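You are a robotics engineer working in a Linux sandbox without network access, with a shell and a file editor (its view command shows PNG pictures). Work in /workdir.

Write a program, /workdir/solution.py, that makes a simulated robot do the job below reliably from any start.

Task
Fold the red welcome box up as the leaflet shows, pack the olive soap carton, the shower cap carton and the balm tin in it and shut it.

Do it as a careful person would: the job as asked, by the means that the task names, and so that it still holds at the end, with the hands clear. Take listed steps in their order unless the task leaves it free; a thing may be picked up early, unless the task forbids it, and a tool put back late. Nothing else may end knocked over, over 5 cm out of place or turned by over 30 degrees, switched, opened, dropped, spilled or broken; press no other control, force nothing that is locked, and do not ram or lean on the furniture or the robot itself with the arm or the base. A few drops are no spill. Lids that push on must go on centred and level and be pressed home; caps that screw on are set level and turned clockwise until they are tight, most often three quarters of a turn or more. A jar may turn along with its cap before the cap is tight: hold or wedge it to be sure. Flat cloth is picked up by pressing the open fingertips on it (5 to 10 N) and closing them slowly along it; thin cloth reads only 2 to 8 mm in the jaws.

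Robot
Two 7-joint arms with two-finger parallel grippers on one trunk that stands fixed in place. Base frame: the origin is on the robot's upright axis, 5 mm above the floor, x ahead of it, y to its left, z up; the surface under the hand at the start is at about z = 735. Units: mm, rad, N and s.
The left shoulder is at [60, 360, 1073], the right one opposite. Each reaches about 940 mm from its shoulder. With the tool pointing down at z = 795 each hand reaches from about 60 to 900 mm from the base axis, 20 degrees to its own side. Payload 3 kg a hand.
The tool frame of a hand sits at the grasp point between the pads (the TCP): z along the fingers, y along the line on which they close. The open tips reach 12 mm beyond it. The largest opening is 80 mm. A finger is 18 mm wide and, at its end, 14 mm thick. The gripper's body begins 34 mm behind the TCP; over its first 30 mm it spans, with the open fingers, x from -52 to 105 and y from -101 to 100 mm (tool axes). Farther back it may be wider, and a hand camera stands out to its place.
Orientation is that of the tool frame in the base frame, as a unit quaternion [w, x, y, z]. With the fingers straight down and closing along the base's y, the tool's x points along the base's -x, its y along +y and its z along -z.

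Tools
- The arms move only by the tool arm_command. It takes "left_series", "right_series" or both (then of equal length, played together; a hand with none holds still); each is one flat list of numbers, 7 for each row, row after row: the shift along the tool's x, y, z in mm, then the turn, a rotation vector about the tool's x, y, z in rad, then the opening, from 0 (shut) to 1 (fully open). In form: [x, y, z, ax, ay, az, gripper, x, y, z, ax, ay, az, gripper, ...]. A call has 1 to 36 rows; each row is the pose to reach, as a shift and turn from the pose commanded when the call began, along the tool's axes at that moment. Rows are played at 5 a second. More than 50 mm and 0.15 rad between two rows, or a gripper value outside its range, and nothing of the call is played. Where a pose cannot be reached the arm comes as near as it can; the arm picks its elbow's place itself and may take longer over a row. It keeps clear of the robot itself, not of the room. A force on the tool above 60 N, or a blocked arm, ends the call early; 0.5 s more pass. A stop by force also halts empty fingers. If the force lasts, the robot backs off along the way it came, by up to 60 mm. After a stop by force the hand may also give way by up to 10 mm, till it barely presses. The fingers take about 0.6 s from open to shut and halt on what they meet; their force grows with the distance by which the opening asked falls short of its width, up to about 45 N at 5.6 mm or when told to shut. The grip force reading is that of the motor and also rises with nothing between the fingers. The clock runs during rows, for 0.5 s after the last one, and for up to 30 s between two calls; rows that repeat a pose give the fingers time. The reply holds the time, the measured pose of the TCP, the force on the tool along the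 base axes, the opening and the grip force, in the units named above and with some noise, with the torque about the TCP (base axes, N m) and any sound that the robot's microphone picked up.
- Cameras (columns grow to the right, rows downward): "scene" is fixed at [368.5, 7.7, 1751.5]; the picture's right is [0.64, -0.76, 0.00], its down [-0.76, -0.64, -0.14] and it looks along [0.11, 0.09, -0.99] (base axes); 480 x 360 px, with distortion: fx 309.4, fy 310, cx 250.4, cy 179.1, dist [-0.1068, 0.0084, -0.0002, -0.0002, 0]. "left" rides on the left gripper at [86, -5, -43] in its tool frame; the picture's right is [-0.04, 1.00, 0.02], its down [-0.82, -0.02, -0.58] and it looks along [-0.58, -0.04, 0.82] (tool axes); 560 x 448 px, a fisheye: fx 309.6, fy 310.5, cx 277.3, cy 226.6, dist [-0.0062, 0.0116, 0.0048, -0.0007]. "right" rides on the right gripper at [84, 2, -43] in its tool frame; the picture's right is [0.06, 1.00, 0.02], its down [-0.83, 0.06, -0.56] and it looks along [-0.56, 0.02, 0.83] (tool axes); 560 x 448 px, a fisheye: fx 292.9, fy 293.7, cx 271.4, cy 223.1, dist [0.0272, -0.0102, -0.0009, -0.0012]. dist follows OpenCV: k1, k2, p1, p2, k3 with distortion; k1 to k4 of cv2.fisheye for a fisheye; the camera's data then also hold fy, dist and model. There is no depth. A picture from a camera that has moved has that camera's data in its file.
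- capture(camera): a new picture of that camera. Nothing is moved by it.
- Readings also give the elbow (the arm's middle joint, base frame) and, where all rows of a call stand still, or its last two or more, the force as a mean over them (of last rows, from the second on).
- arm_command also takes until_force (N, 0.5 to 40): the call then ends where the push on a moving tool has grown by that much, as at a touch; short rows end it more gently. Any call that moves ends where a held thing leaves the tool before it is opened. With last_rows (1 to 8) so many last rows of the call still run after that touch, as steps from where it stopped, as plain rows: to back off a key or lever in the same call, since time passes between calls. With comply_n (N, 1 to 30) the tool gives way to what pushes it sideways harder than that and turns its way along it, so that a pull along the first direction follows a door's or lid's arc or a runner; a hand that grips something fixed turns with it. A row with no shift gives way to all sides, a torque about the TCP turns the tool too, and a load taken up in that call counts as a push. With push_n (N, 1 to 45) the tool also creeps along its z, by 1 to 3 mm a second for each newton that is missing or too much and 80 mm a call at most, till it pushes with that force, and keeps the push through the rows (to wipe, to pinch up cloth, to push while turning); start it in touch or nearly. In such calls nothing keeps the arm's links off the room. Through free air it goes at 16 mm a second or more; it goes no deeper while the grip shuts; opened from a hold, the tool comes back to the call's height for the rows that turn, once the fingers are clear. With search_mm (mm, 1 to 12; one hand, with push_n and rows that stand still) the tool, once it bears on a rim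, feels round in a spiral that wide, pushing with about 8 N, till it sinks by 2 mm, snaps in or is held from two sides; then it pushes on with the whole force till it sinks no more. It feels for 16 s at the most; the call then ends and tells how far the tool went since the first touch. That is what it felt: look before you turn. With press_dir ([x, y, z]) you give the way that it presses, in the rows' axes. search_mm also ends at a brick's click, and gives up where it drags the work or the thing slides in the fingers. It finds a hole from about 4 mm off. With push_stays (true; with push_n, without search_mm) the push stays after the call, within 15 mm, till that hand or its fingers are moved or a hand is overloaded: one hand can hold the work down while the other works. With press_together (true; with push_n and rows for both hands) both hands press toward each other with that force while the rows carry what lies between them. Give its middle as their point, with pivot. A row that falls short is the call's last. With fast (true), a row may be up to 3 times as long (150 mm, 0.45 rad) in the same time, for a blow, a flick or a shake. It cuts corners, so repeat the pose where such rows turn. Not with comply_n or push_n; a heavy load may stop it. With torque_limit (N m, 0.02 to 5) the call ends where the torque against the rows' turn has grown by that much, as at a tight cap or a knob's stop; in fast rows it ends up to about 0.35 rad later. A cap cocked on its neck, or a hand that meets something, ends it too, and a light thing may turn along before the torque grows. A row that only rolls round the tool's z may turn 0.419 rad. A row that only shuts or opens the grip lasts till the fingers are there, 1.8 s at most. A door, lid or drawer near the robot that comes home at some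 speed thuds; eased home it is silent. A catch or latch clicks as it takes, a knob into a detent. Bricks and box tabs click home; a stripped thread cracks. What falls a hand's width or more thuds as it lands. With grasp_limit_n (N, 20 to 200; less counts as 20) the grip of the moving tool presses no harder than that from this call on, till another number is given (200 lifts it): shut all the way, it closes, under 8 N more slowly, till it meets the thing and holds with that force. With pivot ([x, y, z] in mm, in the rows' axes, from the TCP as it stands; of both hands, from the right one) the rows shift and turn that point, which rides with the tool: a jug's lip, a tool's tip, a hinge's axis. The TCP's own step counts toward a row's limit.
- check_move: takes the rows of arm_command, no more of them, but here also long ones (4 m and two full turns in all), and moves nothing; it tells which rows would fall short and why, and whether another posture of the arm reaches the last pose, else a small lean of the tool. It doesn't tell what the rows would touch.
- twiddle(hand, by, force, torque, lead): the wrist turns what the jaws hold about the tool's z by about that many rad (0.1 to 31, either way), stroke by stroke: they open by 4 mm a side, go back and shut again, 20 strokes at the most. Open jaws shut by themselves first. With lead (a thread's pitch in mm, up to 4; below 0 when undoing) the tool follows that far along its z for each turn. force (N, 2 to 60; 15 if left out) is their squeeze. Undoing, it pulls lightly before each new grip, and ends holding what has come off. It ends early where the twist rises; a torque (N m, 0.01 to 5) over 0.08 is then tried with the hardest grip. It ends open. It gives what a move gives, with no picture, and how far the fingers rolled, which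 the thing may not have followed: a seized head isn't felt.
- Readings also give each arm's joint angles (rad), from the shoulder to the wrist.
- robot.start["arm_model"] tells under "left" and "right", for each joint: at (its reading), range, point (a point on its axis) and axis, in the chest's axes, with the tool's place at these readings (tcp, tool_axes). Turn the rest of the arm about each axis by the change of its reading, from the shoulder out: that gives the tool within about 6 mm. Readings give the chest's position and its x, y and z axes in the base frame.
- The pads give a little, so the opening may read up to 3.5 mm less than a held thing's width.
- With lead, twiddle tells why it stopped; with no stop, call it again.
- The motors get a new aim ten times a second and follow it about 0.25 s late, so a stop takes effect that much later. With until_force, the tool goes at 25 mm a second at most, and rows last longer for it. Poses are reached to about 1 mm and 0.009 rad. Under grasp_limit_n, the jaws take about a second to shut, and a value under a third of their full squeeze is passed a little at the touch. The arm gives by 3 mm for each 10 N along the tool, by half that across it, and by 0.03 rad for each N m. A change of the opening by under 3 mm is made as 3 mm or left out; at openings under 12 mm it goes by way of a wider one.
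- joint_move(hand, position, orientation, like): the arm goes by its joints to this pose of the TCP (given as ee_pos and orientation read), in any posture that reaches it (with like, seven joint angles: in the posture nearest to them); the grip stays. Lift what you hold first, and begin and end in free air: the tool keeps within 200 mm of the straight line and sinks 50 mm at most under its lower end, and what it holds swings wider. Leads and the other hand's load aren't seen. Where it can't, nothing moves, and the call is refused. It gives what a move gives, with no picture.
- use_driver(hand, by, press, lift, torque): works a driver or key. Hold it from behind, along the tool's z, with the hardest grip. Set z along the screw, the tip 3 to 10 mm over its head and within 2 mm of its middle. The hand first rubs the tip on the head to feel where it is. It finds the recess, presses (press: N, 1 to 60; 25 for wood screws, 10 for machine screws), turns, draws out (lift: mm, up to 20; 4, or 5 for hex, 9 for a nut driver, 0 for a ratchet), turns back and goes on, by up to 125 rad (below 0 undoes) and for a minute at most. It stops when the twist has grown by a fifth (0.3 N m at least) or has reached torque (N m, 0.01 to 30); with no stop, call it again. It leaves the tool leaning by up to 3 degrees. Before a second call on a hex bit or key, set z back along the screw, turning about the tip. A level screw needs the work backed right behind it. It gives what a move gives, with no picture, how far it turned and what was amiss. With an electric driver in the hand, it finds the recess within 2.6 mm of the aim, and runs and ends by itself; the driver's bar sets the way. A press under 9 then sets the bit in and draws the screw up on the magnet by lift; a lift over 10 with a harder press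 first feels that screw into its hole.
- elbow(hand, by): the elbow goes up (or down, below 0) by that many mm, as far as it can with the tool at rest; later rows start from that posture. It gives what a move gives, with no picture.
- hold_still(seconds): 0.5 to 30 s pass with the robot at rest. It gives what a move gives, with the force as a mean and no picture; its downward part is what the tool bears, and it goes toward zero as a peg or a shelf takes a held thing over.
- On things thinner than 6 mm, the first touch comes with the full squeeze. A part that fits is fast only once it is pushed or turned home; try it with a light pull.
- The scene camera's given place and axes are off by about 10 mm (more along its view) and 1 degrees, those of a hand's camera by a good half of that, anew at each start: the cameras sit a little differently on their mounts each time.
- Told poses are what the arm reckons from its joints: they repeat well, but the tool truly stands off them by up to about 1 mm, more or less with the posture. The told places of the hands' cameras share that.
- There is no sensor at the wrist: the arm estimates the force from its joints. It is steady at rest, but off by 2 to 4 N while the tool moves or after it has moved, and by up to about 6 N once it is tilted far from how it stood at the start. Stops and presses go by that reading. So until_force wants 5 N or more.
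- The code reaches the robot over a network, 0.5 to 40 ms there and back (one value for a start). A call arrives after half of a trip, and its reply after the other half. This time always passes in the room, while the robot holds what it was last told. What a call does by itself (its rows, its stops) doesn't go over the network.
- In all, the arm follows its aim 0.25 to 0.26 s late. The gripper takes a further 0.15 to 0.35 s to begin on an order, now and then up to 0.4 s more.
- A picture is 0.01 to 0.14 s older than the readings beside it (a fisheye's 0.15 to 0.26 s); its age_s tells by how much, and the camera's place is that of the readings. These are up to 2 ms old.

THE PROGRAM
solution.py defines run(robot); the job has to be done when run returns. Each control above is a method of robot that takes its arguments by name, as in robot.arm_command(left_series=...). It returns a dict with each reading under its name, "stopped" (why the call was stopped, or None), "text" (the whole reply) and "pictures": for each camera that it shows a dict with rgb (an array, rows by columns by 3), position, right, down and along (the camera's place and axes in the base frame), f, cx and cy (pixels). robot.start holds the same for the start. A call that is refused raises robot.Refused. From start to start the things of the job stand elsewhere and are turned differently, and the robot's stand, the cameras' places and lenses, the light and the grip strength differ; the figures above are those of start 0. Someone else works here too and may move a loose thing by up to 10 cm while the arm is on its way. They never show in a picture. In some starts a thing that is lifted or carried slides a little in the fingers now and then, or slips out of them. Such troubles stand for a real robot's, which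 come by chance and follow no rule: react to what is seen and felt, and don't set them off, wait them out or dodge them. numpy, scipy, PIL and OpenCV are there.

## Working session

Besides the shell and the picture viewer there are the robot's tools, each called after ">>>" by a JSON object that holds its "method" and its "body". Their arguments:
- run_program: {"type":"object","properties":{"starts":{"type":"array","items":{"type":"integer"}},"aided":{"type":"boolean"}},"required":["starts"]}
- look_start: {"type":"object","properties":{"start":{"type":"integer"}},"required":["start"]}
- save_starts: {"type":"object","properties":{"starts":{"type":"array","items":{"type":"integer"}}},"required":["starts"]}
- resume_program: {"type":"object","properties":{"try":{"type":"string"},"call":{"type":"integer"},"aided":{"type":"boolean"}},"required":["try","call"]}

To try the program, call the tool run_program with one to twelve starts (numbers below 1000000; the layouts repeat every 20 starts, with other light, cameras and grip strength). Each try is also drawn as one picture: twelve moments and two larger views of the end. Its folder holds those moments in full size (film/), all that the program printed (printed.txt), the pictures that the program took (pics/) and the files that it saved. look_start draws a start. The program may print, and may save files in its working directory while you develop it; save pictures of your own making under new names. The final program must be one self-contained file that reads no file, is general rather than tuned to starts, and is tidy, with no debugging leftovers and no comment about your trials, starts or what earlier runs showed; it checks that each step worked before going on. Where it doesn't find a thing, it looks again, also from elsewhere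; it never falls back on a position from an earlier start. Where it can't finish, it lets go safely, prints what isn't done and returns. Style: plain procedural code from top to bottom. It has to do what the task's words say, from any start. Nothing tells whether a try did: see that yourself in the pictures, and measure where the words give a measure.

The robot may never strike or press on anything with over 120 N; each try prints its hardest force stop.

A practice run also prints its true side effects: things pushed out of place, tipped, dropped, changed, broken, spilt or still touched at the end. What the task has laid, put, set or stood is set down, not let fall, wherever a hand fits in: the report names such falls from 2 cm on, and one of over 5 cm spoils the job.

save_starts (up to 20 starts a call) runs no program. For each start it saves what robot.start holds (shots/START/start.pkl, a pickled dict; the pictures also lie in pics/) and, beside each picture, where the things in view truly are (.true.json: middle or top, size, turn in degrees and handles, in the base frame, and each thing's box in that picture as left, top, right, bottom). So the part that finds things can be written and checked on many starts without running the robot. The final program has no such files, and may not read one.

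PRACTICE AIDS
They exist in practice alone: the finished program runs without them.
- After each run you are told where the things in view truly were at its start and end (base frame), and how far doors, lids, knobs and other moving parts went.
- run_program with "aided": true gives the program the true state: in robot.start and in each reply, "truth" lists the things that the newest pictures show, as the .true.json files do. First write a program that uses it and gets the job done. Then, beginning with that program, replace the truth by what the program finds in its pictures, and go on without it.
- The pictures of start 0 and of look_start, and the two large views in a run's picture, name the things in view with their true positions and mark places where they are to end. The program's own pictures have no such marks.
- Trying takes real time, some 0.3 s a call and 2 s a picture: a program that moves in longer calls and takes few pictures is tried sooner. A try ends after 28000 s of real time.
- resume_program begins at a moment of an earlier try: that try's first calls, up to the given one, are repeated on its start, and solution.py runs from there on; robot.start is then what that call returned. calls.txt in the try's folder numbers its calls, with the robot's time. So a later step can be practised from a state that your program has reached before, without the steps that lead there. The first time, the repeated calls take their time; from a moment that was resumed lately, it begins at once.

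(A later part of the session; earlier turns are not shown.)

```bash
cd /workdir && cat src/60_fold.py
```

```text
# ---------------------------------------------------------------- folding

def leading_corner(rotation, way, opening=0.0):
    """The outer corner of the fingertips (tool axes) that lies farthest along `way`."""
    corners = [np.array([x, y * (opening / 2 + 13), 0.0]) for x in (-8.5, 8.5) for y in (-1, 1)]
    return max(corners, key=lambda corner: rotation @ corner @ way)


def facing_in(hand, lean=0.0):
    """A hand at its own side of the box, its camera and its wrist's lean pointing away from the other hand."""
    heading = 90 - 90 * SIDE[hand]
    return attitude(heading, lean * level(heading))


def press(hand, force, by=(0.0, 0.0, 0.0)):
    """Lower the fingertips onto the card under them and hold it down, drawing it by `by` (box frame)."""
    if not feel({hand: -20 * UP}):
        raise RuntimeError("the card was not under the holding hand")
    hold_down(hand, force, to_world(by) - to_world((0, 0, 0)))


def folding_pose(fold, angle, radius, lean=0.0):
    """A finger's corner on the outer face of a panel that stands at `angle` about a crease on the table."""
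    outward = level(fold["outward"])
    rotation = attitude(fold["heading"], lean * outward)
    along, normal = cosd(angle) * outward + sind(angle) * UP, sind(angle) * outward - cosd(angle) * UP
    spot = leading_corner(rotation, -normal if angle > 90 else -outward, fold["opening"])
    return pose(fold["crease"] + UP * CARD / 2 + radius * along + normal * CARD / 2, rotation, fold["opening"], spot)


def before_edge(fold):
    return shifted(folding_pose(fold, 0, fold["width"] + 9), 7 * UP)


def bite_edge(hand, fold):
    """Press a finger's upright corner into a flat panel's edge and lift that off the table."""
    if feel({hand: -11 * UP}, speed=6):
        fold["crease"] = fold["crease"] + UP * to_box(state[hand][0])[2]
    move({hand: [folding_pose(fold, 0, fold["width"] - BITE - 1)]}, speed=12)
    outward = level(fold["outward"])
    fold["crease"] = fold["crease"] + outward * (outward @ (to_box(measured(hand)[0]) - to_box(folding_pose(fold, 0, fold["width"])[0])))
    move({hand: [folding_pose(fold, angle, fold["width"] - BITE) for angle in range(0, 31, 5)]}, speed=12)


def carry_over(hand, fold, final, dwell):
    """Carry a lifted panel on past upright to `final`, let the crease set, and let the panel come back."""
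    angles = np.append(np.arange(36, final, 6), final)
    radii = np.interp(angles, [50, 100], [fold["width"] - BITE, 31])
    move({hand: [folding_pose(fold, angle, radius, np.interp(angle, [40, 110], [0, 12])) for angle, radius in zip(angles, radii)]}, speed=30)
    pause(dwell)
    move({hand: [folding_pose(fold, angle, 33, 12) for angle in np.linspace(final, 65, 7)]}, speed=60)


def fold_up(hand, holder, panel, v, final, dwell):
    """Fold up this hand's side wall or wing, while the other hand holds down the panel that it hangs on."""
    sign = SIDE[hand]
    _, crease, _, outline = PANELS[panel + "+"]
    fold = {"crease": np.array([sign * crease[0], v, 0]), "width": max(u for u, _ in outline) - crease[0],
            "outward": 90 - 90 * sign, "heading": 125 - 90 * sign, "opening": 0}
    travel({holder: pose((-sign * (56 if panel == "side" else 46), v, CARD + 10), facing_in(holder, 10), 50), hand: before_edge(fold)}, 90)
    press(holder, 26)
    bite_edge(hand, fold)
    carry_over(hand, fold, final, dwell)
    rise([hand])
    rise([holder], 90)
    state["box"][panel + MARK[sign]] = 0.57 * final


def fold_sides():
    for hand, holder in (HANDS, HANDS[::-1]):
        if state["box"]["side" + MARK[SIDE[hand]]] < 68:
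            fold_up(hand, holder, "side", 0, 138, 10)
    look({"side+": (0, 100), "side-": (0, 100)})
    return min(state["box"]["side+"], state["box"]["side-"]) >= 68


def on_side_wall(hand, v, lean):
    """A hold astride this hand's side wall, leaning toward the hand's own end of the box: (panel, point, rotation)."""
    sign = SIDE[hand]
    return "side" + MARK[sign], (sign * 114, v, 0), turn((0, sign, 0), 90) @ attitude(sign * 90, lean * level(sign * 90))


def on_flap():
    return "flap", (0, 262, 0), turn((-1, 0, 0), 90) @ DOWN


def holding(hold, box, opening):
    rotation, shift = panel_frames(box)[hold[0]]
    return rotation @ hold[1] + shift, rotation @ hold[2], opening


def pinch(hand, hold, height=100.0):
    ready = holding(hold, state["box"], 44)
    travel({hand: shifted(ready, -36 * ready[1][:, 2])}, height)
    move({hand: [ready]}, speed=25, until_force=15)
    if not 0.2 < set_jaws(hand, 0, grasp_limit_n=200) < 6:
        raise RuntimeError("the card is not in the jaws")


def let_go(hand, opening=36, back=70):
    set_jaws(hand, opening)
    move({hand: [shifted(state[hand], -back * state[hand][1][:, 2])]}, speed=120)


def carry(hand, hold, goal):
    """Slide, turn, tip or fold the box by the panel that the hand holds, till it is as `goal` says."""
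    box = state["box"]
    count = 1 + int(max(abs(goal[key] - box[key]) for key in goal) / 8)
    stages = [dict(box, **{key: box[key] + step / count * (goal[key] - box[key]) for key in goal}) for step in range(1, count + 1)]
    move({hand: [holding(hold, stage, 0) for stage in stages]}, speed=70, spin=21)
    state["box"] = stages[-1]


def fold_ear(hand, end, final):
    """Sweep the ear at the front (end -1) or back (end 1) of this hand's side wall round to `final`.

    The fingers lean away from the ear, so that only their tips push it, low down, where it doesn't tilt the wall.
    """
    sign = SIDE[hand]
    crease = panel_point("side" + MARK[sign], sign * 104, end * 63.1)
    path = []
    for angle in np.append(-35, np.linspace(0, final, 15)):
        along, normal = np.array([-sign * sind(angle), end * cosd(angle), 0]), np.array([sign * cosd(angle), end * sind(angle), 0])
        rotation = attitude(90 - 90 * sign, (sign * np.interp(angle, [0, 90, 130, 160], [7, 18, 18, 6]), end * np.interp(angle, [0, 60, 100, 140], [5, 15, 15, 8])))
        spot = (np.interp(angle, [70, 110], [-8.5, 8.5]), sign * end * np.interp(angle, [0, 40], [3, 13]), 0)
        lift = np.interp(angle, [10, 90], [0, 12])
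        path.append(pose(crease + 40 * along + normal * CARD / 2 + lift * UP, rotation, 0, spot))
    travel({hand: path[0]}, 75)
    move({hand: path}, speed=60)
    pause(3)
    move({hand: path[:7:-2]}, speed=100)
    rise([hand], 55)
    state["box"][("front ear" if end < 0 else "back ear") + MARK[sign]] = 85.0


def fold_ears_of(hand, holder):
    hold = on_side_wall(holder, 0, 20)
    travel({hand: pose((SIDE[hand] * 170, -50, 100), facing_in(hand, 6), 0)}, 80)
    state["box"][hold[0]] = 76.0
    pinch(holder, hold)
    for end in (-1, 1):
        fold_ear(hand, end, 160)
    travel({hand: pose((SIDE[hand] * 190, 0, 100), facing_in(hand, 6), 0)}, 80)
    carry(holder, hold, {hold[0]: 92})
    let_go(holder)
    state["box"].update({hold[0]: 80.0, "side" + MARK[SIDE[hand]]: 70.0})


def fold_ears():
    ears = [name for name in PANELS if "ear" in name]
    for hand, holder in (HANDS[::-1], HANDS):
        if min(state["box"][name] for name in ears if name.endswith(MARK[SIDE[hand]])) < 45:
            fold_ears_of(hand, holder)
    look({name: (0, 100) for name in ears + ["side+", "side-"]}, 20)
    return min(state["box"][name] for name in ears) >= 45


def rolling_pose(fold, wall, roll, radius, heading, lean, opening=None):
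    """The inner finger on the inner wall's outer face, with the front wall at `wall` and the rest bent over by `roll`.

    Without an opening given, the outer finger lies against the upright front wall.
    """
    def way(angle):
        return np.array([0, -cosd(angle), sind(angle)])

    knuckle = np.array([fold["crease"][0], -66.6, CARD / 2]) + 51 * way(wall) + 6.8 * way(wall + min(0.83 * roll, 93))
    normal = way(wall + roll - 90)
    rotation = attitude(heading, lean * level(-90))
    corner = knuckle + radius * way(wall + roll) + normal * CARD / 2
    inner = corner - 13 * rotation[:, 1]
    if wall + roll > 120:
        inner += normal * max(0.0, (corner - inner) @ normal)
    if opening is None:
        opening = (inner[1] + 68.6) / cosd(lean)
    return pose(inner + [0, fold["crease"][1] + 121, fold["crease"][2]], rotation, opening, (8.5, opening / 2, 0))


def lift_front():
    fold = {"crease": np.array([20.0, -121, 0]), "width": 53.0, "outward": -90, "heading": 145, "opening": 70}
    hold = on_side_wall("left", 34, 24)
    travel({"right": pose((-160, -140, 150), attitude(180), 70)}, 150)
    state["box"]["side+"] = 90.0
    pinch("left", hold)
    carry("left", hold, best_place("front"))
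    travel({"right": before_edge(fold)}, 90)
    bite_edge("right", fold)
    angles = np.arange(35, 86, 5)
    move({"right": [folding_pose(fold, angle, np.interp(angle, [50, 85], [53 - BITE, 42])) for angle in angles]}, speed=25)
    curl = [(20, 66, 145, 0), (40, 68, 150, 0), (50, 72, 160, 5), (60, 78, 170, 10), (70, 86, 180, 16), (80, 96, 180, 22)]
    move({"right": [rolling_pose(fold, wall, roll, 39, heading, lean, 70) for wall, roll, heading, lean in curl]}, speed=30, spin=20)
    return fold


def roll_front(fold):
    move({"right": [rolling_pose(fold, 80 + k, 96 + k / 2, 39 + k / 2, 180, 22, 70 - 3 * k) for k in range(1, 10)]}, speed=6)
    let_go("left", 30, 130)
    rolls = np.arange(100, 181, 5)
    move({"right": [rolling_pose(fold, 90, roll, np.interp(roll, [100, 180], [44, 33]), 180, np.interp(roll, [100, 150], [22, 0])) for roll in rolls]}, speed=10, spin=10)


def lock_front(fold):
    """Squeeze the inner wall over its slots and push it down, gripping lightly, till its tabs click home."""
    home = rolling_pose(fold, 90, 180, 33, 180, 0, 13)
    state["clicks"] = 0
    for force in (32, 42, 50):
        set_jaws("right", 0, grasp_limit_n=200)
        follow({"right": [home]}, wait=2)
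        set_jaws("right", 0, grasp_limit_n=20)
        push_down("right", force)
        if state["clicks"]:
            break
    follow({"right": [shifted(home, -6 * UP, 24)]}, wait=2)
    push_down("right", 25)
    rise(["right"], 100)
    state["box"].update({name: 90.0 for name in ("front wall", "wall top", "inner wall", "side+", "side-", "front ear+", "front ear-")})


def fold_front():
    fold = lift_front()
    roll_front(fold)
    lock_front(fold)
    look({"front wall": (0, 90)}, 20)
    return state["clicks"] > 0 and state["box"]["front wall"] > 80


def fold_back():
    """Tip the tray over its back crease, so that the table folds the back wall, and set it down again."""
    hold = on_side_wall("left", -25, -35)
    park(HANDS)
    pinch("left", hold)
    carry("left", hold, best_place("back"))
    carry("left", hold, {"tipped": 92, "back wall": 92})
    pause(6)
    carry("left", hold, {"tipped": 0, "back wall": 52})
    let_go("left", 30, 100)
    look({"back wall": (0, 70)}, 80)
    return state["box"]["back wall"] > 25


def fold_flap():
    """Take the raised lid by its flap, lay it flat, bend the flap over and turn the wings toward the hands."""
    park(HANDS)
    pinch("left", on_flap(), 230)
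    carry("left", on_flap(), {"tipped": state["box"]["back wall"], "lid": 0, "flap": 90})
    carry("left", on_flap(), {"flap": 116})
    pause(4)
    carry("left", on_flap(), {"flap": 85})
    carry("left", on_flap(), best_place("wings"))
    carry("left", on_flap(), {"flap": 70})
    let_go("left")
    look({"back wall": (0, 70), "tipped": (0, 70), "flap": (0, 100)}, 150)
    return state["box"]["flap"] > 45 and abs(state["box"]["back wall"] - state["box"]["tipped"]) < 6


def fold_wings():
    for hand, holder in (HANDS, HANDS[::-1]):
        if state["box"]["wing" + MARK[SIDE[hand]]] < 82:
            fold_up(hand, holder, "wing", 197, 162, 5)
    look({"back wall": (0, 70), "tipped": (0, 70), "flap": (0, 100), "wing+": (0, 115), "wing-": (0, 115)}, 150)
    return min(state["box"]["wing+"], state["box"]["wing-"]) >= 82


def set_tray_down():
    """Turn the box by its flap so that its front is toward the right hand, and rock it back onto its base."""
    park(HANDS)
    pinch("left", on_flap(), 150)
    carry("left", on_flap(), best_place("lid"))
    carry("left", on_flap(), {"tipped": 0})
    let_go("left")
    look({"back wall": (0, 70), "tipped": (0, 70), "flap": (0, 100)}, 80)
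    upright = state["box"]["tipped"] < 5
    if upright:
        state["box"].update({"back wall": state["box"]["back wall"] - state["box"]["tipped"], "tipped": 0.0})
    return upright
```

```bash
cd /workdir && cat src/70_pack.py src/80_shut.py src/90_run.py
```

```text
# ---------------------------------------------------------------- packing

def fit_item(name, points, place):
    """Fit an item's solid to the points of its patch, which a camera at `place` casts on the plane that it lies on.

    Gives the item and how badly it fits.
    """
    ways = np.array([level(heading)[:2] for heading in range(0, 360, 10)])
    reaches = (points @ ways.T).max(axis=0)

    def misses(values, usual):
        axes = np.abs(ways @ turn(UP, values[2])[:2, :2])
        foot = ways @ values[:2] + (values[3:5].mean() if name == "balm tin" else axes @ values[3:5]) / 2
        top = foot + (foot - ways @ place[:2]) * values[5] / (place[2] - values[5])
        miss = np.maximum(foot, top) - reaches
        if name == "balm tin":
            miss *= np.where((top > foot + 2) & (miss > 0), 0.1, 1.0)
        return np.append(np.arcsinh(miss), (values[3:] - usual) / (0.04 * usual))

    options = []
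    for rarity, order in ((0, (0, 1, 2)), (5, (0, 2, 1)), (5, (1, 2, 0)))[:1 if name == "balm tin" else 3]:
        usual = np.array(ITEMS[name][0], float)[list(order)]
        for yaw in (0, 45, 90, 135):
            fit = least_squares(misses, np.concatenate([points.mean(axis=0), [yaw], usual]), args=(usual,), max_nfev=25)
            options.append(({"place": fit.x[:2], "yaw": fit.x[2], "size": fit.x[3:]}, fit.cost + rarity))
    return min(options, key=lambda option: option[1])


def patches_of(mask):
    """The cells of each patch in a mask that is about as large as one of the toiletries."""
    mask = mask.astype(np.uint8)
    patches, _ = ndimage.label(cv2.dilate(cv2.morphologyEx(mask, cv2.MORPH_OPEN, np.ones((2, 2))), np.ones((7, 7))))
    found = []
    for number, (rows, columns) in enumerate(ndimage.find_objects(patches), 1):
        patch = (patches[rows, columns] == number) & (mask[rows, columns] > 0)
        if 38 < max(patch.shape) < 150 and patch.sum() > 150:
            found.append(np.argwhere(patch) + [rows.start, columns.start])
    return found


def find_items(view):
    """The toiletries that a view shows, by name."""
    place = eye(view)[0] - UP * (state["box"]["z"] + FLOOR)
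    steps = np.arange(-1.6 * place[2], 1.6 * place[2])
    colours, seen = from_above(view, state["box"]["z"] + FLOOR, place[0] + steps, place[1] + steps)
    tint = tint_of(cv2.GaussianBlur(colours, (0, 0), 0.7)) - state["table tint"][view["hand"]] - WHITE_AGAINST_TABLE
    found = {}
    for name, (_, hue, _) in ITEMS.items():
        strength = tint @ level(hue)[:2]
        alike = seen & (tint[..., 0] < 0.55) & (strength > cosd(33) * np.linalg.norm(tint, axis=-1))
        patches = [place[:2] + steps[cells] for least in (0.14, 0.22, 0.32) for cells in patches_of(alike & (strength > least))]
        fits = [fit_item(name, points, place) for points in patches if on_table(points.mean(axis=0)) > 0]
        DEV.setdefault('fits', {})[name] = fits
        item, misfit = min(fits, key=lambda fit: fit[1], default=(None, np.inf))
        if misfit < 24:
            found[name] = item
    return found


def gap_to(name, item, points):
    """How far level points are from an item's sides."""
    local = np.abs((points - item["place"]) @ turn(UP, item["yaw"])[:2, :2])
    if name == "balm tin":
        return np.linalg.norm(local, axis=1) - item["size"][0] / 2
    return np.linalg.norm(np.maximum(local - item["size"][:2] / 2, 0), axis=1)


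def best_grip(name, items):
    """The grip that leaves the fingers most room: the hand's heading, the width gripped, the opening and that room.

    Only the item that goes into the middle of the empty box can be set down there with the jaws across its short side.
    """
    item = items[name]
    turns = range(0, 180, 15) if name == "balm tin" else (0, 90) if name == "olive soap carton" and not state["packed"] else (90,)
    options = []
    for angle in turns:
        heading = (item["yaw"] + angle - 95) % 180 + 95
        width = item["size"][0 if angle else 1]
        for play in (9, 5):
            opening = min(80, width + 2 * play)
            fingers = np.array([(x, side * (opening / 2 + y)) for x in (-9, 0, 9) for y in (0, 8, 17) for side in (-1, 1)])
            fingers = item["place"] + fingers @ turn(UP, heading)[:2, :2].T
            room = min([(opening - width) / 2] + [gap_to(other, items[other], fingers).min() for other in items if other != name])
            options.append({"heading": heading, "width": width, "opening": opening, "room": room, "lengthwise": name == "balm tin" or angle > 0})
    return max(options, key=lambda grip: grip["room"] - abs(grip["heading"] - 170) / 100 - grip["lengthwise"])


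def hover_over(name, items):
    """Bring the hand over an item, looking again till it lies where the hand is.  Gives the grip, or None if it is gone."""
    grip = best_grip(name, items)
    for _ in range(4):
        travel({"right": (np.append(items[name]["place"], state["box"]["z"] + 100), attitude(grip["heading"]), 80)}, 100)
        items = find_items(snap(["right"])[0])
        if name not in items:
            return None
        grip = dict(best_grip(name, items), place=items[name]["place"])
        if np.linalg.norm(grip["place"] - state["right"][0][:2]) < 12:
            return grip
    return None


def seek(name):
    """Look for an item from one place after the other and end above it.  Gives the grip for it."""
    for x, y in ((450, -120), (540, -90), (430, 40), (540, 60)):
        travel({"right": (np.array([x, y, state["box"]["z"] + 280]), attitude(180, (8, 0)), 80)}, 280)
        set_posture("right", ELBOW_TUCKED_IN)
        items = find_items(snap(["right"])[0])
        grip = name in items and hover_over(name, items)
        if grip:
            return grip
    raise RuntimeError("the " + name + " was not found")


def is_held(grip):
    return abs(measured("right")[2] - grip["width"]) < 9


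def pick_up(grip):
    low = (np.append(grip["place"], state["box"]["z"] + FLOOR + GRIP_HEIGHT), attitude(grip["heading"]), grip["opening"])
    move({"right": [shifted(low, 80 * UP), shifted(low, 50 * UP)]}, wait=2)
    if follow({"right": [shifted(low, 18 * UP)]}, speed=25, until_force=8) != "done" or feel({"right": -18 * UP}):
        move({"right": [shifted(state["right"], 1.5 * UP)]}, wait=1)
    grip["height"] = measured("right")[0][2] - state["box"]["z"]
    note('pick', {k: np.round(v, 1).tolist() for k, v in grip.items() if k != 'lengthwise'})
    deep_enough = grip["height"] < FLOOR + GRIP_HEIGHT + 5
    if deep_enough:
        set_jaws("right", 0, grasp_limit_n=20)
    if not is_held(grip):
        set_jaws("right", 80)
    move({"right": [shifted(low, 15 * UP, state["right"][2])]}, speed=30)
    move({"right": [shifted(low, 64 * UP, state["right"][2])]}, speed=80, wait=1)
    return deep_enough and is_held(grip)


def set_down(name, grip):
    """Carry the held item over its place in the box, lower it till it stands and let it go.  Tells whether it got there."""
    low = pose((ITEMS[name][2], 2 + 5 * (grip["width"] > 63), grip["height"]), attitude(180 if grip["lengthwise"] else 270), 0)
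    move({"right": [shifted(low, 64 * UP)]}, speed=120, wait=2)
    if not is_held(grip):
        return False
    settle(["right"])
    if follow({"right": [shifted(low, 26 * UP)]}, speed=25, until_force=7) == "done":
        feel({"right": -30 * UP}, speed=8)
    arrived = is_held(grip) and measured("right")[0][2] - low[0][2] < 9
    note('down', to_box(measured("right")[0]), measured("right")[2])
    set_jaws("right", min(80, measured("right")[2] + 8))
    rise(["right"], 100)
    return arrived


def pack():
    """Pack the items in their order; one that a neighbour leaves no room to grip waits till the others are in."""
    park(HANDS)
    waiting = [name for name in ITEMS if name not in state["packed"]]
    put_off = []
    for _ in range(8):
        name = waiting[0]
        tag('pack ' + name[:4])
        grip = seek(name)
        if grip["room"] < 1 and name not in put_off:
            put_off.append(name)
            waiting.append(waiting.pop(0))
        elif pick_up(grip) and set_down(name, grip):
            state["packed"].append(waiting.pop(0))
        if not waiting:
            break
    look({"back wall": (0, 70)}, 80)
    return not waiting




# ---------------------------------------------------------------- shutting

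def rising(angle):
    """The direction that rises by `angle` from the way in which the flat lid lay."""
    return np.array([0.0, cosd(angle), sind(angle)])


def lid_end(u, wall, lid):
    return np.array([u, 66.6, CARD / 2]) + 51 * rising(wall) + 123 * rising(wall + lid)


def behind_lid(wall, lid, inset=14.0):
    """The left hand's front finger against the lid's outer face, `inset` from its end."""
    corner = lid_end(-28, wall, lid) + rising(wall + lid - 90) * CARD / 2 - inset * rising(max(wall + lid, 62))
    return pose(corner, attitude(0, (0, 42)), 66, (0, 46, 0))


def astride_hinge(lid):
    """The left hand with one finger behind the upright back wall and the other on the lid."""
    return pose((-28, 68.5, 42), attitude(0, (0, 99 - lid)), 66, (0, -33, 0))


def before_flap(lid, flap):
    """The right hand's fingertips on the outer face of the flap."""
    slope = 90 + lid + flap
    corner = lid_end(14, 90, lid) + 26 * rising(slope) + rising(slope - 90) * CARD / 2
    return pose(corner, attitude(-90, (0, np.interp(flap, [60, 100], [-32, -25]))), 78, (-8.5, 0, 0))


def backward(distance):
    return distance * level(state["box"]["yaw"] + 90)


def raise_lid():
    """Hold the front wall down by its corner, push the back wall upright and bring the lid over."""
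    wall, lid = state["box"]["back wall"], state["box"]["lid"]
    park(HANDS)
    holder = pose((-86, -65, 64), attitude(-90, (0, -45)), 0, (8.5, 0, 0))
    travel({"right": holder, "left": shifted(behind_lid(wall, lid), backward(90))}, 230)
    press("right", 20)
    move({"left": [behind_lid(*angles) for angles in np.linspace((wall, lid), (90, max(18, lid)), 8)]}, speed=70, wait=10)
    angles = np.linspace(max(18, lid), 52, 6)
    move({"left": [behind_lid(90, angle, inset) for angle, inset in zip(angles, np.linspace(14, 48, 6))] + [astride_hinge(60)]}, speed=40, wait=3)
    move({"right": [holder, shifted(holder, backward(-45) + 25 * UP)]}, speed=80, wait=1)
    settle(["right"])


def tuck_flap():
    """Bend the flap in, lower the lid till the flap is behind the front wall, and press it home."""
    move({"right": [shifted(before_flap(60, 45), backward(-25))]})
    move({"right": [before_flap(60, flap) for flap in range(45, 112, 11)]}, speed=30)
    angles = np.linspace(60, 75, 6)
    move({"left": [astride_hinge(angle) for angle in angles], "right": [before_flap(angle, min(115, 182 - angle)) for angle in angles]}, speed=15)
    move({"right": [shifted(state["right"], backward(-90) + 40 * UP)]}, speed=80)
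    move({"left": [astride_hinge(angle) for angle in (80, 85, 89)]}, speed=15, spin=10)
    pause(6)
    move({"left": [shifted(state["left"], backward(10) + 10 * UP), shifted(state["left"], backward(150) + 150 * UP)]}, speed=100)
    state["box"].update({"back wall": 88.0, "lid": 91.0, "flap": 90.0})


def press_lid():
    travel({"right": pose((0, -54, 64), attitude(-90), 60)}, 110)
    feel({"right": -16 * UP}, 12, 6)
    pause(8)
    rise(["right"])


def shut():
    raise_lid()
    tuck_flap()
    press_lid()
    look({"back wall": (0, 92), "lid": (0, 96)}, 0)
    return state["box"]["back wall"] > 80 and state["box"]["back wall"] + state["box"]["lid"] > 174


# ---------------------------------------------------------------- the job

def back_off():
    """Set down what is carried, let go of everything and take the hands up."""
    if state["right"][2] == 0 and measured("right")[2] > 15:
        feel({"right": (state["box"]["z"] + 5 - state["right"][0][2]) * UP})
    for hand in HANDS[::-1]:
        state[hand] = measured(hand)
        set_jaws(hand, min(80, max(30, measured(hand)[2] + 8)))
        lift = max(0.0, state["box"]["z"] + 200 - state[hand][0][2])
        away = shifted(state[hand], -min(lift, 50) * state[hand][1][:, 2])
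        follow({hand: [away, shifted(away, max(0.0, lift - 50) * UP)]}, speed=80, wait=1)
    settle(HANDS)


def try_step(what, step):
    """Do a step, which tells whether it has worked, up to three times."""
    for attempt in range(3):
        tag(step.__name__ + '+' * attempt)
        try:
            if step():
                return True
            print("Not yet done:", what)
        except RuntimeError as trouble:
            print("Not yet done:", what, "-", trouble)
            failed()
            back_off()
            look({})
        failed()
    return False


def run(robot):
    state.update({"robot": robot, "reply": robot.start, "clicks": 0, "packed": [], "table tint": {}, "trims": {hand: np.zeros(6) for hand in HANDS}})
    state.update({hand: measured(hand) for hand in HANDS})
    steps = [("find the flat box", survey), ("turn it to the hands", lay_out), ("fold up the sides", fold_sides), ("fold in the ears", fold_ears),
             ("fold and lock the front wall", fold_front), ("crease the back wall", fold_back), ("fold the lid's flap", fold_flap),
             ("fold the lid's wings", fold_wings), ("stand the box on its base", set_tray_down), ("pack the toiletries", pack), ("shut the lid", shut)]
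    steps = begin(robot, steps)
    while steps and try_step(*steps[0]):
        steps.pop(0)
    if steps:
        print("Left undone:", ", ".join(what for what, _ in steps))
    tag('end')
```

```bash
cd /workdir && cat dev/build.py dev/shim.py dev/show.py dev/p1.py dev/v.py
```

```text
"""build.py [OPTIONS [RUN TAG]]: solution.py from src + shim, with the state at TAG of RUN."""
import sys, glob, pickle, base64, zlib
src = ''.join(open(f).read() for f in sorted(glob.glob('/workdir/src/*.py')))
src += '\n' + open('/workdir/dev/shim.py').read(); saved = None
if len(sys.argv) > 2:
    sys.path.insert(0, '/workdir/dev'); from show import records
    m = [m for m in records(sys.argv[2], 'marks.pkl') if m[0] == sys.argv[3]][0]
    saved = base64.b64encode(zlib.compress(pickle.dumps(m))).decode(); print('resume at call', m[1])
src += f'\nSAVED = {saved!r}\nOPTIONS = dict({sys.argv[1] if len(sys.argv) > 1 else ""})\n'
open('/workdir/solution.py', 'w').write(src); compile(src, 'solution.py', 'exec')
# ---------------------------------------------------------------- development aids
import pickle, time, json
TRUE = {'side+':'right side','side-':'left side','front ear+':'right front ear','front ear-':'left front ear','back ear+':'right back ear','back ear-':'left back ear','front wall':'front wall','wall top':'wall top','inner wall':'inner wall','back wall':'back wall','lid':'lid','wing+':'right lid wing','wing-':'left lid wing','flap':'lid flap'}
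ABBR = dict(zip(TRUE, 'S+ S- FE+ FE- BE+ BE- FW WT IW BW LID W+ W- FL'.split()))
DEV = {'truth': {}, 'live': {}, 'n': 0, 'tag': '', 'chunk': 36}
def note(*a):
    with open('log.txt', 'a') as f: print('#', *a, file=f)
def true_box():
    T = DEV['live']; b = T.get('red welcome box') or DEV['truth']['red welcome box']
    box = dict(x=b['centre'][0], y=b['centre'][1], z=DEV['z'], yaw=b['yaw'], tipped=0.0)
    for k, n in TRUE.items(): box[k] = DEV['truth'].get('red welcome box ' + n, {'now': 0.0})['now']
    def res(p):
        F = panel_frames(dict(box, x=p[0], y=p[1], yaw=p[2], tipped=p[3])); r = list(F['base'][1] - b['centre']) + [0.3 * wrap(p[2] - b['yaw']), 0.3 * (p[3] - b['tilt'])]
        for k, n in TRUE.items():
            t = T.get('red welcome box ' + n)
            if t:
                _, c, w, _ = PANELS[k]; R, s = F[k]
                d = R.T @ (np.array(t['pivot']) - s) - [c[0], c[1], 0]
                r += [d @ [w[0], w[1], 0], d[2]] if ('ear' in k or 'wing' in k) else list(d)
        return r
    p = least_squares(res, [box['x'], box['y'], box['yaw'], b['tilt']]).x
    return dict(box, x=p[0], y=p[1], yaw=p[2], tipped=p[3])
def take_truth(r):
    if 'truth' in r:
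        DEV['live'] = {t['name']: t for t in r['truth']}; DEV['truth'].update(DEV['live'])
        if 'z' not in DEV and 'red welcome box' in DEV['truth']: DEV['z'] = DEV['truth']['red welcome box']['foot_top_z'][0]
class Spy:
    def __init__(self, robot):
        self.robot = robot; self.start = robot.start; self.Refused = robot.Refused; take_truth(robot.start)
    def __getattr__(self, name):
        def call(**kw):
            r = getattr(self.robot, name)(**kw); DEV['n'] += 1; take_truth(r)
            rec = {k: v for k, v in r.items() if k != 'pictures'}
            rec.update(call=name, n=DEV['n'], tag=DEV['tag'], kw={k: (len(v) // 7 if k.endswith('series') else v) for k, v in kw.items()}, box=dict(state.get('box') or {}))
            with open('log.pkl', 'ab') as f: pickle.dump(rec, f)
            return r
        return call
def tag(t):
    DEV['tag'] = t
    note(DEV['n'], t)
    with open('marks.pkl', 'ab') as f: pickle.dump((t, DEV['n'], {k: v for k, v in state.items() if k not in ('robot', 'reply')}, dict(DEV)), f)
_send = send
def send(rows, **options):
    c = DEV['chunk']; n = len(next(iter(rows.values())))
    if options or c >= 36: return _send(rows, **options)
    for i in range(0, n, c):
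        out = _send({h: p[i:i + c] for h, p in rows.items()})
        if out != 'done': break
    return out
def true_room():
    free = np.ones((MAP_X.size, MAP_Y.size), np.uint8)
    for n, t in DEV['truth'].items():
        if 'welcome box' in n or 'size' not in t or 'centre' not in t or t['foot_top_z'][1] < DEV['z'] + 5: continue
        P = np.array([(a * t['size'][0] / 2, b * t['size'][1] / 2, 0) for a, b in ((1, 1), (-1, 1), (-1, -1), (1, -1))]) @ turn(UP, t['yaw']).T + t['centre']
        cv2.fillPoly(free, [np.round(np.stack([P[:, 1] - MAP_Y[0], P[:, 0] - MAP_X[0]], 1) / CELL).astype(np.int32)], 0)
    state['room'] = (ndimage.distance_transform_edt(free) - ndimage.distance_transform_edt(1 - free)) * CELL
    t = DEV['truth']['box leaflet']; n = level(t['yaw'] + 90)[:2]
    state['edge'] = (n, n @ t['centre'][:2] - 96 - 385)
def begin(robot, steps):
    import zlib, base64
    state.update(robot=Spy(robot))
    if SAVED:
        m = pickle.loads(zlib.decompress(base64.b64decode(SAVED))); state.update(m[2]); DEV.update(m[3]); take_truth(robot.start); DEV['chunk'] = 36; DEV['fails'] = 0
        steps = steps[[s.__name__ for _, s in steps].index(m[0].strip('+').split()[0]):]
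    DEV.update(OPTIONS)
    if 'until' in OPTIONS: steps = steps[:[s.__name__ for _, s in steps].index(OPTIONS['until']) + 1]
    return steps
def failed():
    import traceback
    note(traceback.format_exc(limit=-4)); DEV['fails'] = DEV.get('fails', 0) + 1
    if DEV['fails'] > OPTIONS.get('tolerate', 0): raise SystemExit
def seen(views, box, ranges, rough, wrong, fits):
    t = true_box() if 'red welcome box' in DEV['truth'] else state['box']
    with open('looks.pkl', 'ab') as f: pickle.dump((DEV['tag'], [dict(v, rgb=v['rgb'].astype(np.uint8)) for v in views], box, ranges, t, state['trims']), f)
    note('look', DEV['tag'], f'wrong {wrong:.3f} share {fits[0][1]:.2f} {fits[1][1]:.2f}', ' '.join(f"{ABBR.get(k, k)}={t[k]:.0f}({wrap(box[k] - t[k]):+.0f},{wrap(state['box'][k] - t[k]):+.0f})".replace('(+0,+0)', '').replace('-0', '0').replace('+0', '0') for k in ['x', 'y', 'yaw'] + list(ranges)))
def compare():
    if 'red welcome box' not in DEV['truth']: return
    t = true_box(); b = state['box']
    print('cmp', DEV['tag'], ' '.join(f"{ABBR.get(k, k)}={t[k]:.0f}{wrap(b[k] - t[k]):+.1f}" for k in t if abs(t[k]) > 1 or abs(b[k] - t[k]) > 1))
import sys, pickle, glob, os
exec(''.join(open(f).read() for f in sorted(glob.glob('/workdir/src/[123]0_*.py'))) + open('/workdir/dev/shim.py').read())
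def records(run, name='log.pkl'):
    d = sorted(glob.glob(f'/workdir/runs/{run}') or glob.glob(f'/workdir/runs/{run}*'))[-1]
    with open(d + '/' + name, 'rb') as f:
        while True:
            try: yield pickle.load(f)
            except EOFError: return
def fmt(a, n=0): return ','.join(f'{x:.{n}f}' for x in a)
if __name__ == '__main__':
    run = sys.argv[1]; want = sys.argv[2] if len(sys.argv) > 2 else ''
    lo, hi = (map(int, want.split('-')) if want[:1].isdigit() else (0, 9999))
    exec(open('/workdir/dev/geo.py').read()); pics = []
    prev = {}; lasttag = None; pb = ''
    for r in records(run):
        take_truth(r)
        if r['call'] == 'capture': continue
        if not (lo <= r['n'] <= hi) or (want and not want[0].isdigit() and not any(r['tag'].startswith(w) for w in want.split(','))): continue
        if r['tag'] != lasttag: print('==', r['tag']); lasttag = r['tag']
        state['reply'] = r; state['box'] = r['box'] if 'yaw' in r['box'] else dict(x=0, y=0, z=0, yaw=0)
        B = turn(UP, state['box']['yaw']); s = f"{r['n']} t{r.get('t', 0):.0f}"
        for h in HANDS:
            if h + '_ee_pos' in r and (h + '_series' in r['kw'] or np.linalg.norm(force_on(h)) > 6):
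                s += f" {h[0].upper() if h + '_series' in r['kw'] else h[0]}({fmt(to_box(measured(h)[0]), 1)})F({fmt(B.T @ force_on(h))})"
                if prev.get(h) != round(measured(h)[2]): s += f'w{measured(h)[2]:.1f}'; prev[h] = round(measured(h)[2])
        if 'red welcome box' in DEV['truth']:
            b = true_box(); q = fmt(list(to_box([b['x'], b['y'], b['z']])[:2]) + [wrap(b['yaw'] - state['box']['yaw']), b['tipped']]).replace('-0', '0')
            if q != pb: s += f' box({q})'; pb = q
            for k in TRUE:
                if abs(prev.get(k, 0) - b[k]) >= 1: s += f' {ABBR[k]}{b[k]:.0f}'; prev[k] = b[k]
            s += ' [' + ' '.join(near({h: measured(h) for h in HANDS}, b)) + ']' if os.environ.get('G') else ''
            if len(sys.argv) > 3 and str(r['n']) in sys.argv[3].split(','): pics += [picture({h: measured(h) for h in HANDS}, b, v) for v in eval(sys.argv[4])]
        if r['stopped']: s += ' STOP ' + ('' if 'until_force' in r['kw'] and 'passed' not in r['stopped'] else r['stopped'][:60])
        for l in r['text'].split('\n'):
            if l and not l.startswith(('t:', 'left_', 'right_', 'chest', 'stopped in', 'stops so', 'left joints', 'right joints')): s += ' | ' + l.replace('out of reach, approached as far as the arm can', 'SHORT')[:170]
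        print(s.replace(' []', '').replace('-0,', '0,').replace('-0)', '0)'))
    if pics:
        c = 3 if len(pics) != 4 else 2; pics += [pics[0] * 0] * (-len(pics) % min(c, len(pics)))
        cv2.imwrite('/workdir/tmp/a.png', np.vstack([np.hstack(pics[i:i + c]) for i in range(0, len(pics), c)]))
import sys; sys.path.insert(0,'dev')
from v import *
import v as V
out=[]; V.note=lambda *a: N.append(a)
for s in (0,1,2,3,4,5,6,7,8,15,16,17):
    run=f'037_start{s}'; m=[m for m in records(run,'marks.pkl') if m[0]=='items'][0]; state.update(m[2]); N=[]; state['table tint']={}
    map_table([load(p) for p in sorted(glob.glob(rundir(run)+'/pics/*.png')) if '/000_' not in p][:8])
    cells=np.stack(np.meshgrid(MAP_X,MAP_Y,indexing='ij'),-1)
    im=np.zeros(state['room'].shape+(3,),np.uint8); im[state['room']>0]=(90,110,90); im[on_table(cells)<0]=(40,40,40); im=cv2.resize(im,None,fx=2,fy=2,interpolation=0)
    for job,col in zip(STATIONS,((0,0,255),(0,255,255),(0,255,0),(255,100,0),(255,255,255))):
        g=best_place(job); b=dict(state['box'],**g)
        P=to_world(np.pad(np.array(FLAT_RIM if job=='walls' else symmetric([(88,-176 if job=='front' else -68),(88,117),(126,220),(66,286)])),((0,0),(0,1))),b)
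        cv2.polylines(im,[np.round((P[:,1::-1]-[MAP_Y[0],MAP_X[0]])/2).astype(np.int32)],1,col)
    print(s,' '.join(f"{n[1]}({n[2][1]:.0f},{n[2][2]:.0f},{n[2][3]})c{n[2][0]:.0f}" for n in N))
    im=im[::-1,::-1][20:420,50:600].copy(); cv2.putText(im,str(s),(5,20),0,0.7,(0,255,255),2); out.append(cv2.resize(im,None,fx=.8,fy=.8,interpolation=cv2.INTER_AREA))
sheet(out,4)
import sys, pickle, glob, os, time, json
exec(''.join(open(f).read() for f in sorted(glob.glob('/workdir/src/*.py'))) + open('/workdir/dev/shim.py').read())
state['trims'] = {h: np.zeros(6) for h in HANDS}
def rundir(run): return sorted(glob.glob(f'/workdir/runs/{run}') or glob.glob(f'/workdir/runs/{run}*'))[-1]
def records(run, name='log.pkl'):
    with open(rundir(run) + '/' + name, 'rb') as f:
        while True:
            try: yield pickle.load(f)
            except EOFError: return
def load(path):
    c = json.load(open(path.replace('.png', '.json')))
    c = {k: (np.array(v, float) if isinstance(v, list) else v) for k, v in c.items()}
    c['rgb'] = cv2.imread(path)[:, :, ::-1].copy()
    return as_view(path.split('_')[-1][:-4], c)
def draw(view, box, s=1, matches=False):
    im = cv2.resize(np.clip(view['rgb'][:, :, ::-1] * 1.3, 0, 255).astype(np.uint8), None, fx=s, fy=s, interpolation=cv2.INTER_CUBIC)
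    n, p, w = rim_samples(); P = placed(box, n, p); vis = first_hits(box, eye(view)[0], P)[1] > 0.999
    for q in project(view, P[vis]): cv2.circle(im, tuple(np.round((q + 0.5) * s - 0.5).astype(int)), 0 if s < 3 else 1, (0, 255, 255), -1)
    if matches:
        for q in outline_matches(view, box, 3)[2]: cv2.circle(im, tuple(np.round((q + 0.5) * s - 0.5).astype(int)), 1, (255, 255, 0), -1)
    return im
def sheet(ims, cols, name='tmp/a.png'):
    ims = list(ims); ims += [ims[0] * 0] * (-len(ims) % cols)
    cv2.imwrite('/workdir/' + name, np.vstack([np.hstack(ims[i:i + cols]) for i in range(0, len(ims), cols)]))
def brief(b): return ' '.join(f"{ABBR.get(k, k)}={v:.1f}" for k, v in b.items() if abs(v) > 0.5)
```

```bash
cd /workdir && python3 dev/p1.py
```

```text
0 walls(526,244,55)c64 front(462,292,-10)c143 back(518,124,-10)c70 wings(694,68,50)c641 lid(510,124,-10)c284
1 walls(454,308,55)c264 front(446,268,-10)c111 back(462,172,-10)c247 wings(686,-84,80)c1844 lid(502,164,-10)c298
2 walls(566,148,65)c27 front(502,228,-10)c90 back(526,108,-10)c66 wings(710,140,50)c566 lid(550,132,-10)c195
3 walls(446,324,55)c340 front(438,268,-10)c117 back(438,108,-10)c318 wings(646,324,60)c2459 lid(518,204,-10)c338
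4 walls(486,124,55)c144 front(494,148,15)c38 back(486,92,-10)c98 wings(630,4,80)c1072 lid(542,100,0)c213
5 walls(518,180,55)c61 front(550,148,0)c81 back(526,108,-10)c66 wings(662,4,80)c614 lid(598,-4,0)c105
6 walls(566,148,65)c27 front(510,164,15)c42 back(526,108,-10)c66 wings(718,-44,80)c127 lid(598,4,0)c106
7 walls(558,188,65)c36 front(502,164,15)c43 back(526,108,-10)c66 wings(678,164,50)c934 lid(582,60,0)c131
8 walls(614,108,75)c88 front(606,156,25)c561 back(598,116,-10)c183 wings(814,12,70)c37 lid(582,36,0)c127
15 walls(590,132,65)c40 front(590,156,15)c285 back(566,100,-10)c105 wings(782,-44,70)c31 lid(606,20,0)c106
16 walls(566,188,65)c32 front(606,204,0)c334 back(534,108,-10)c67 wings(790,100,80)c173 lid(582,108,0)c184
17 walls(566,156,65)c28 front(510,156,0)c44 back(526,108,-10)c66 wings(678,-20,80)c376 lid(590,60,0)c130
```

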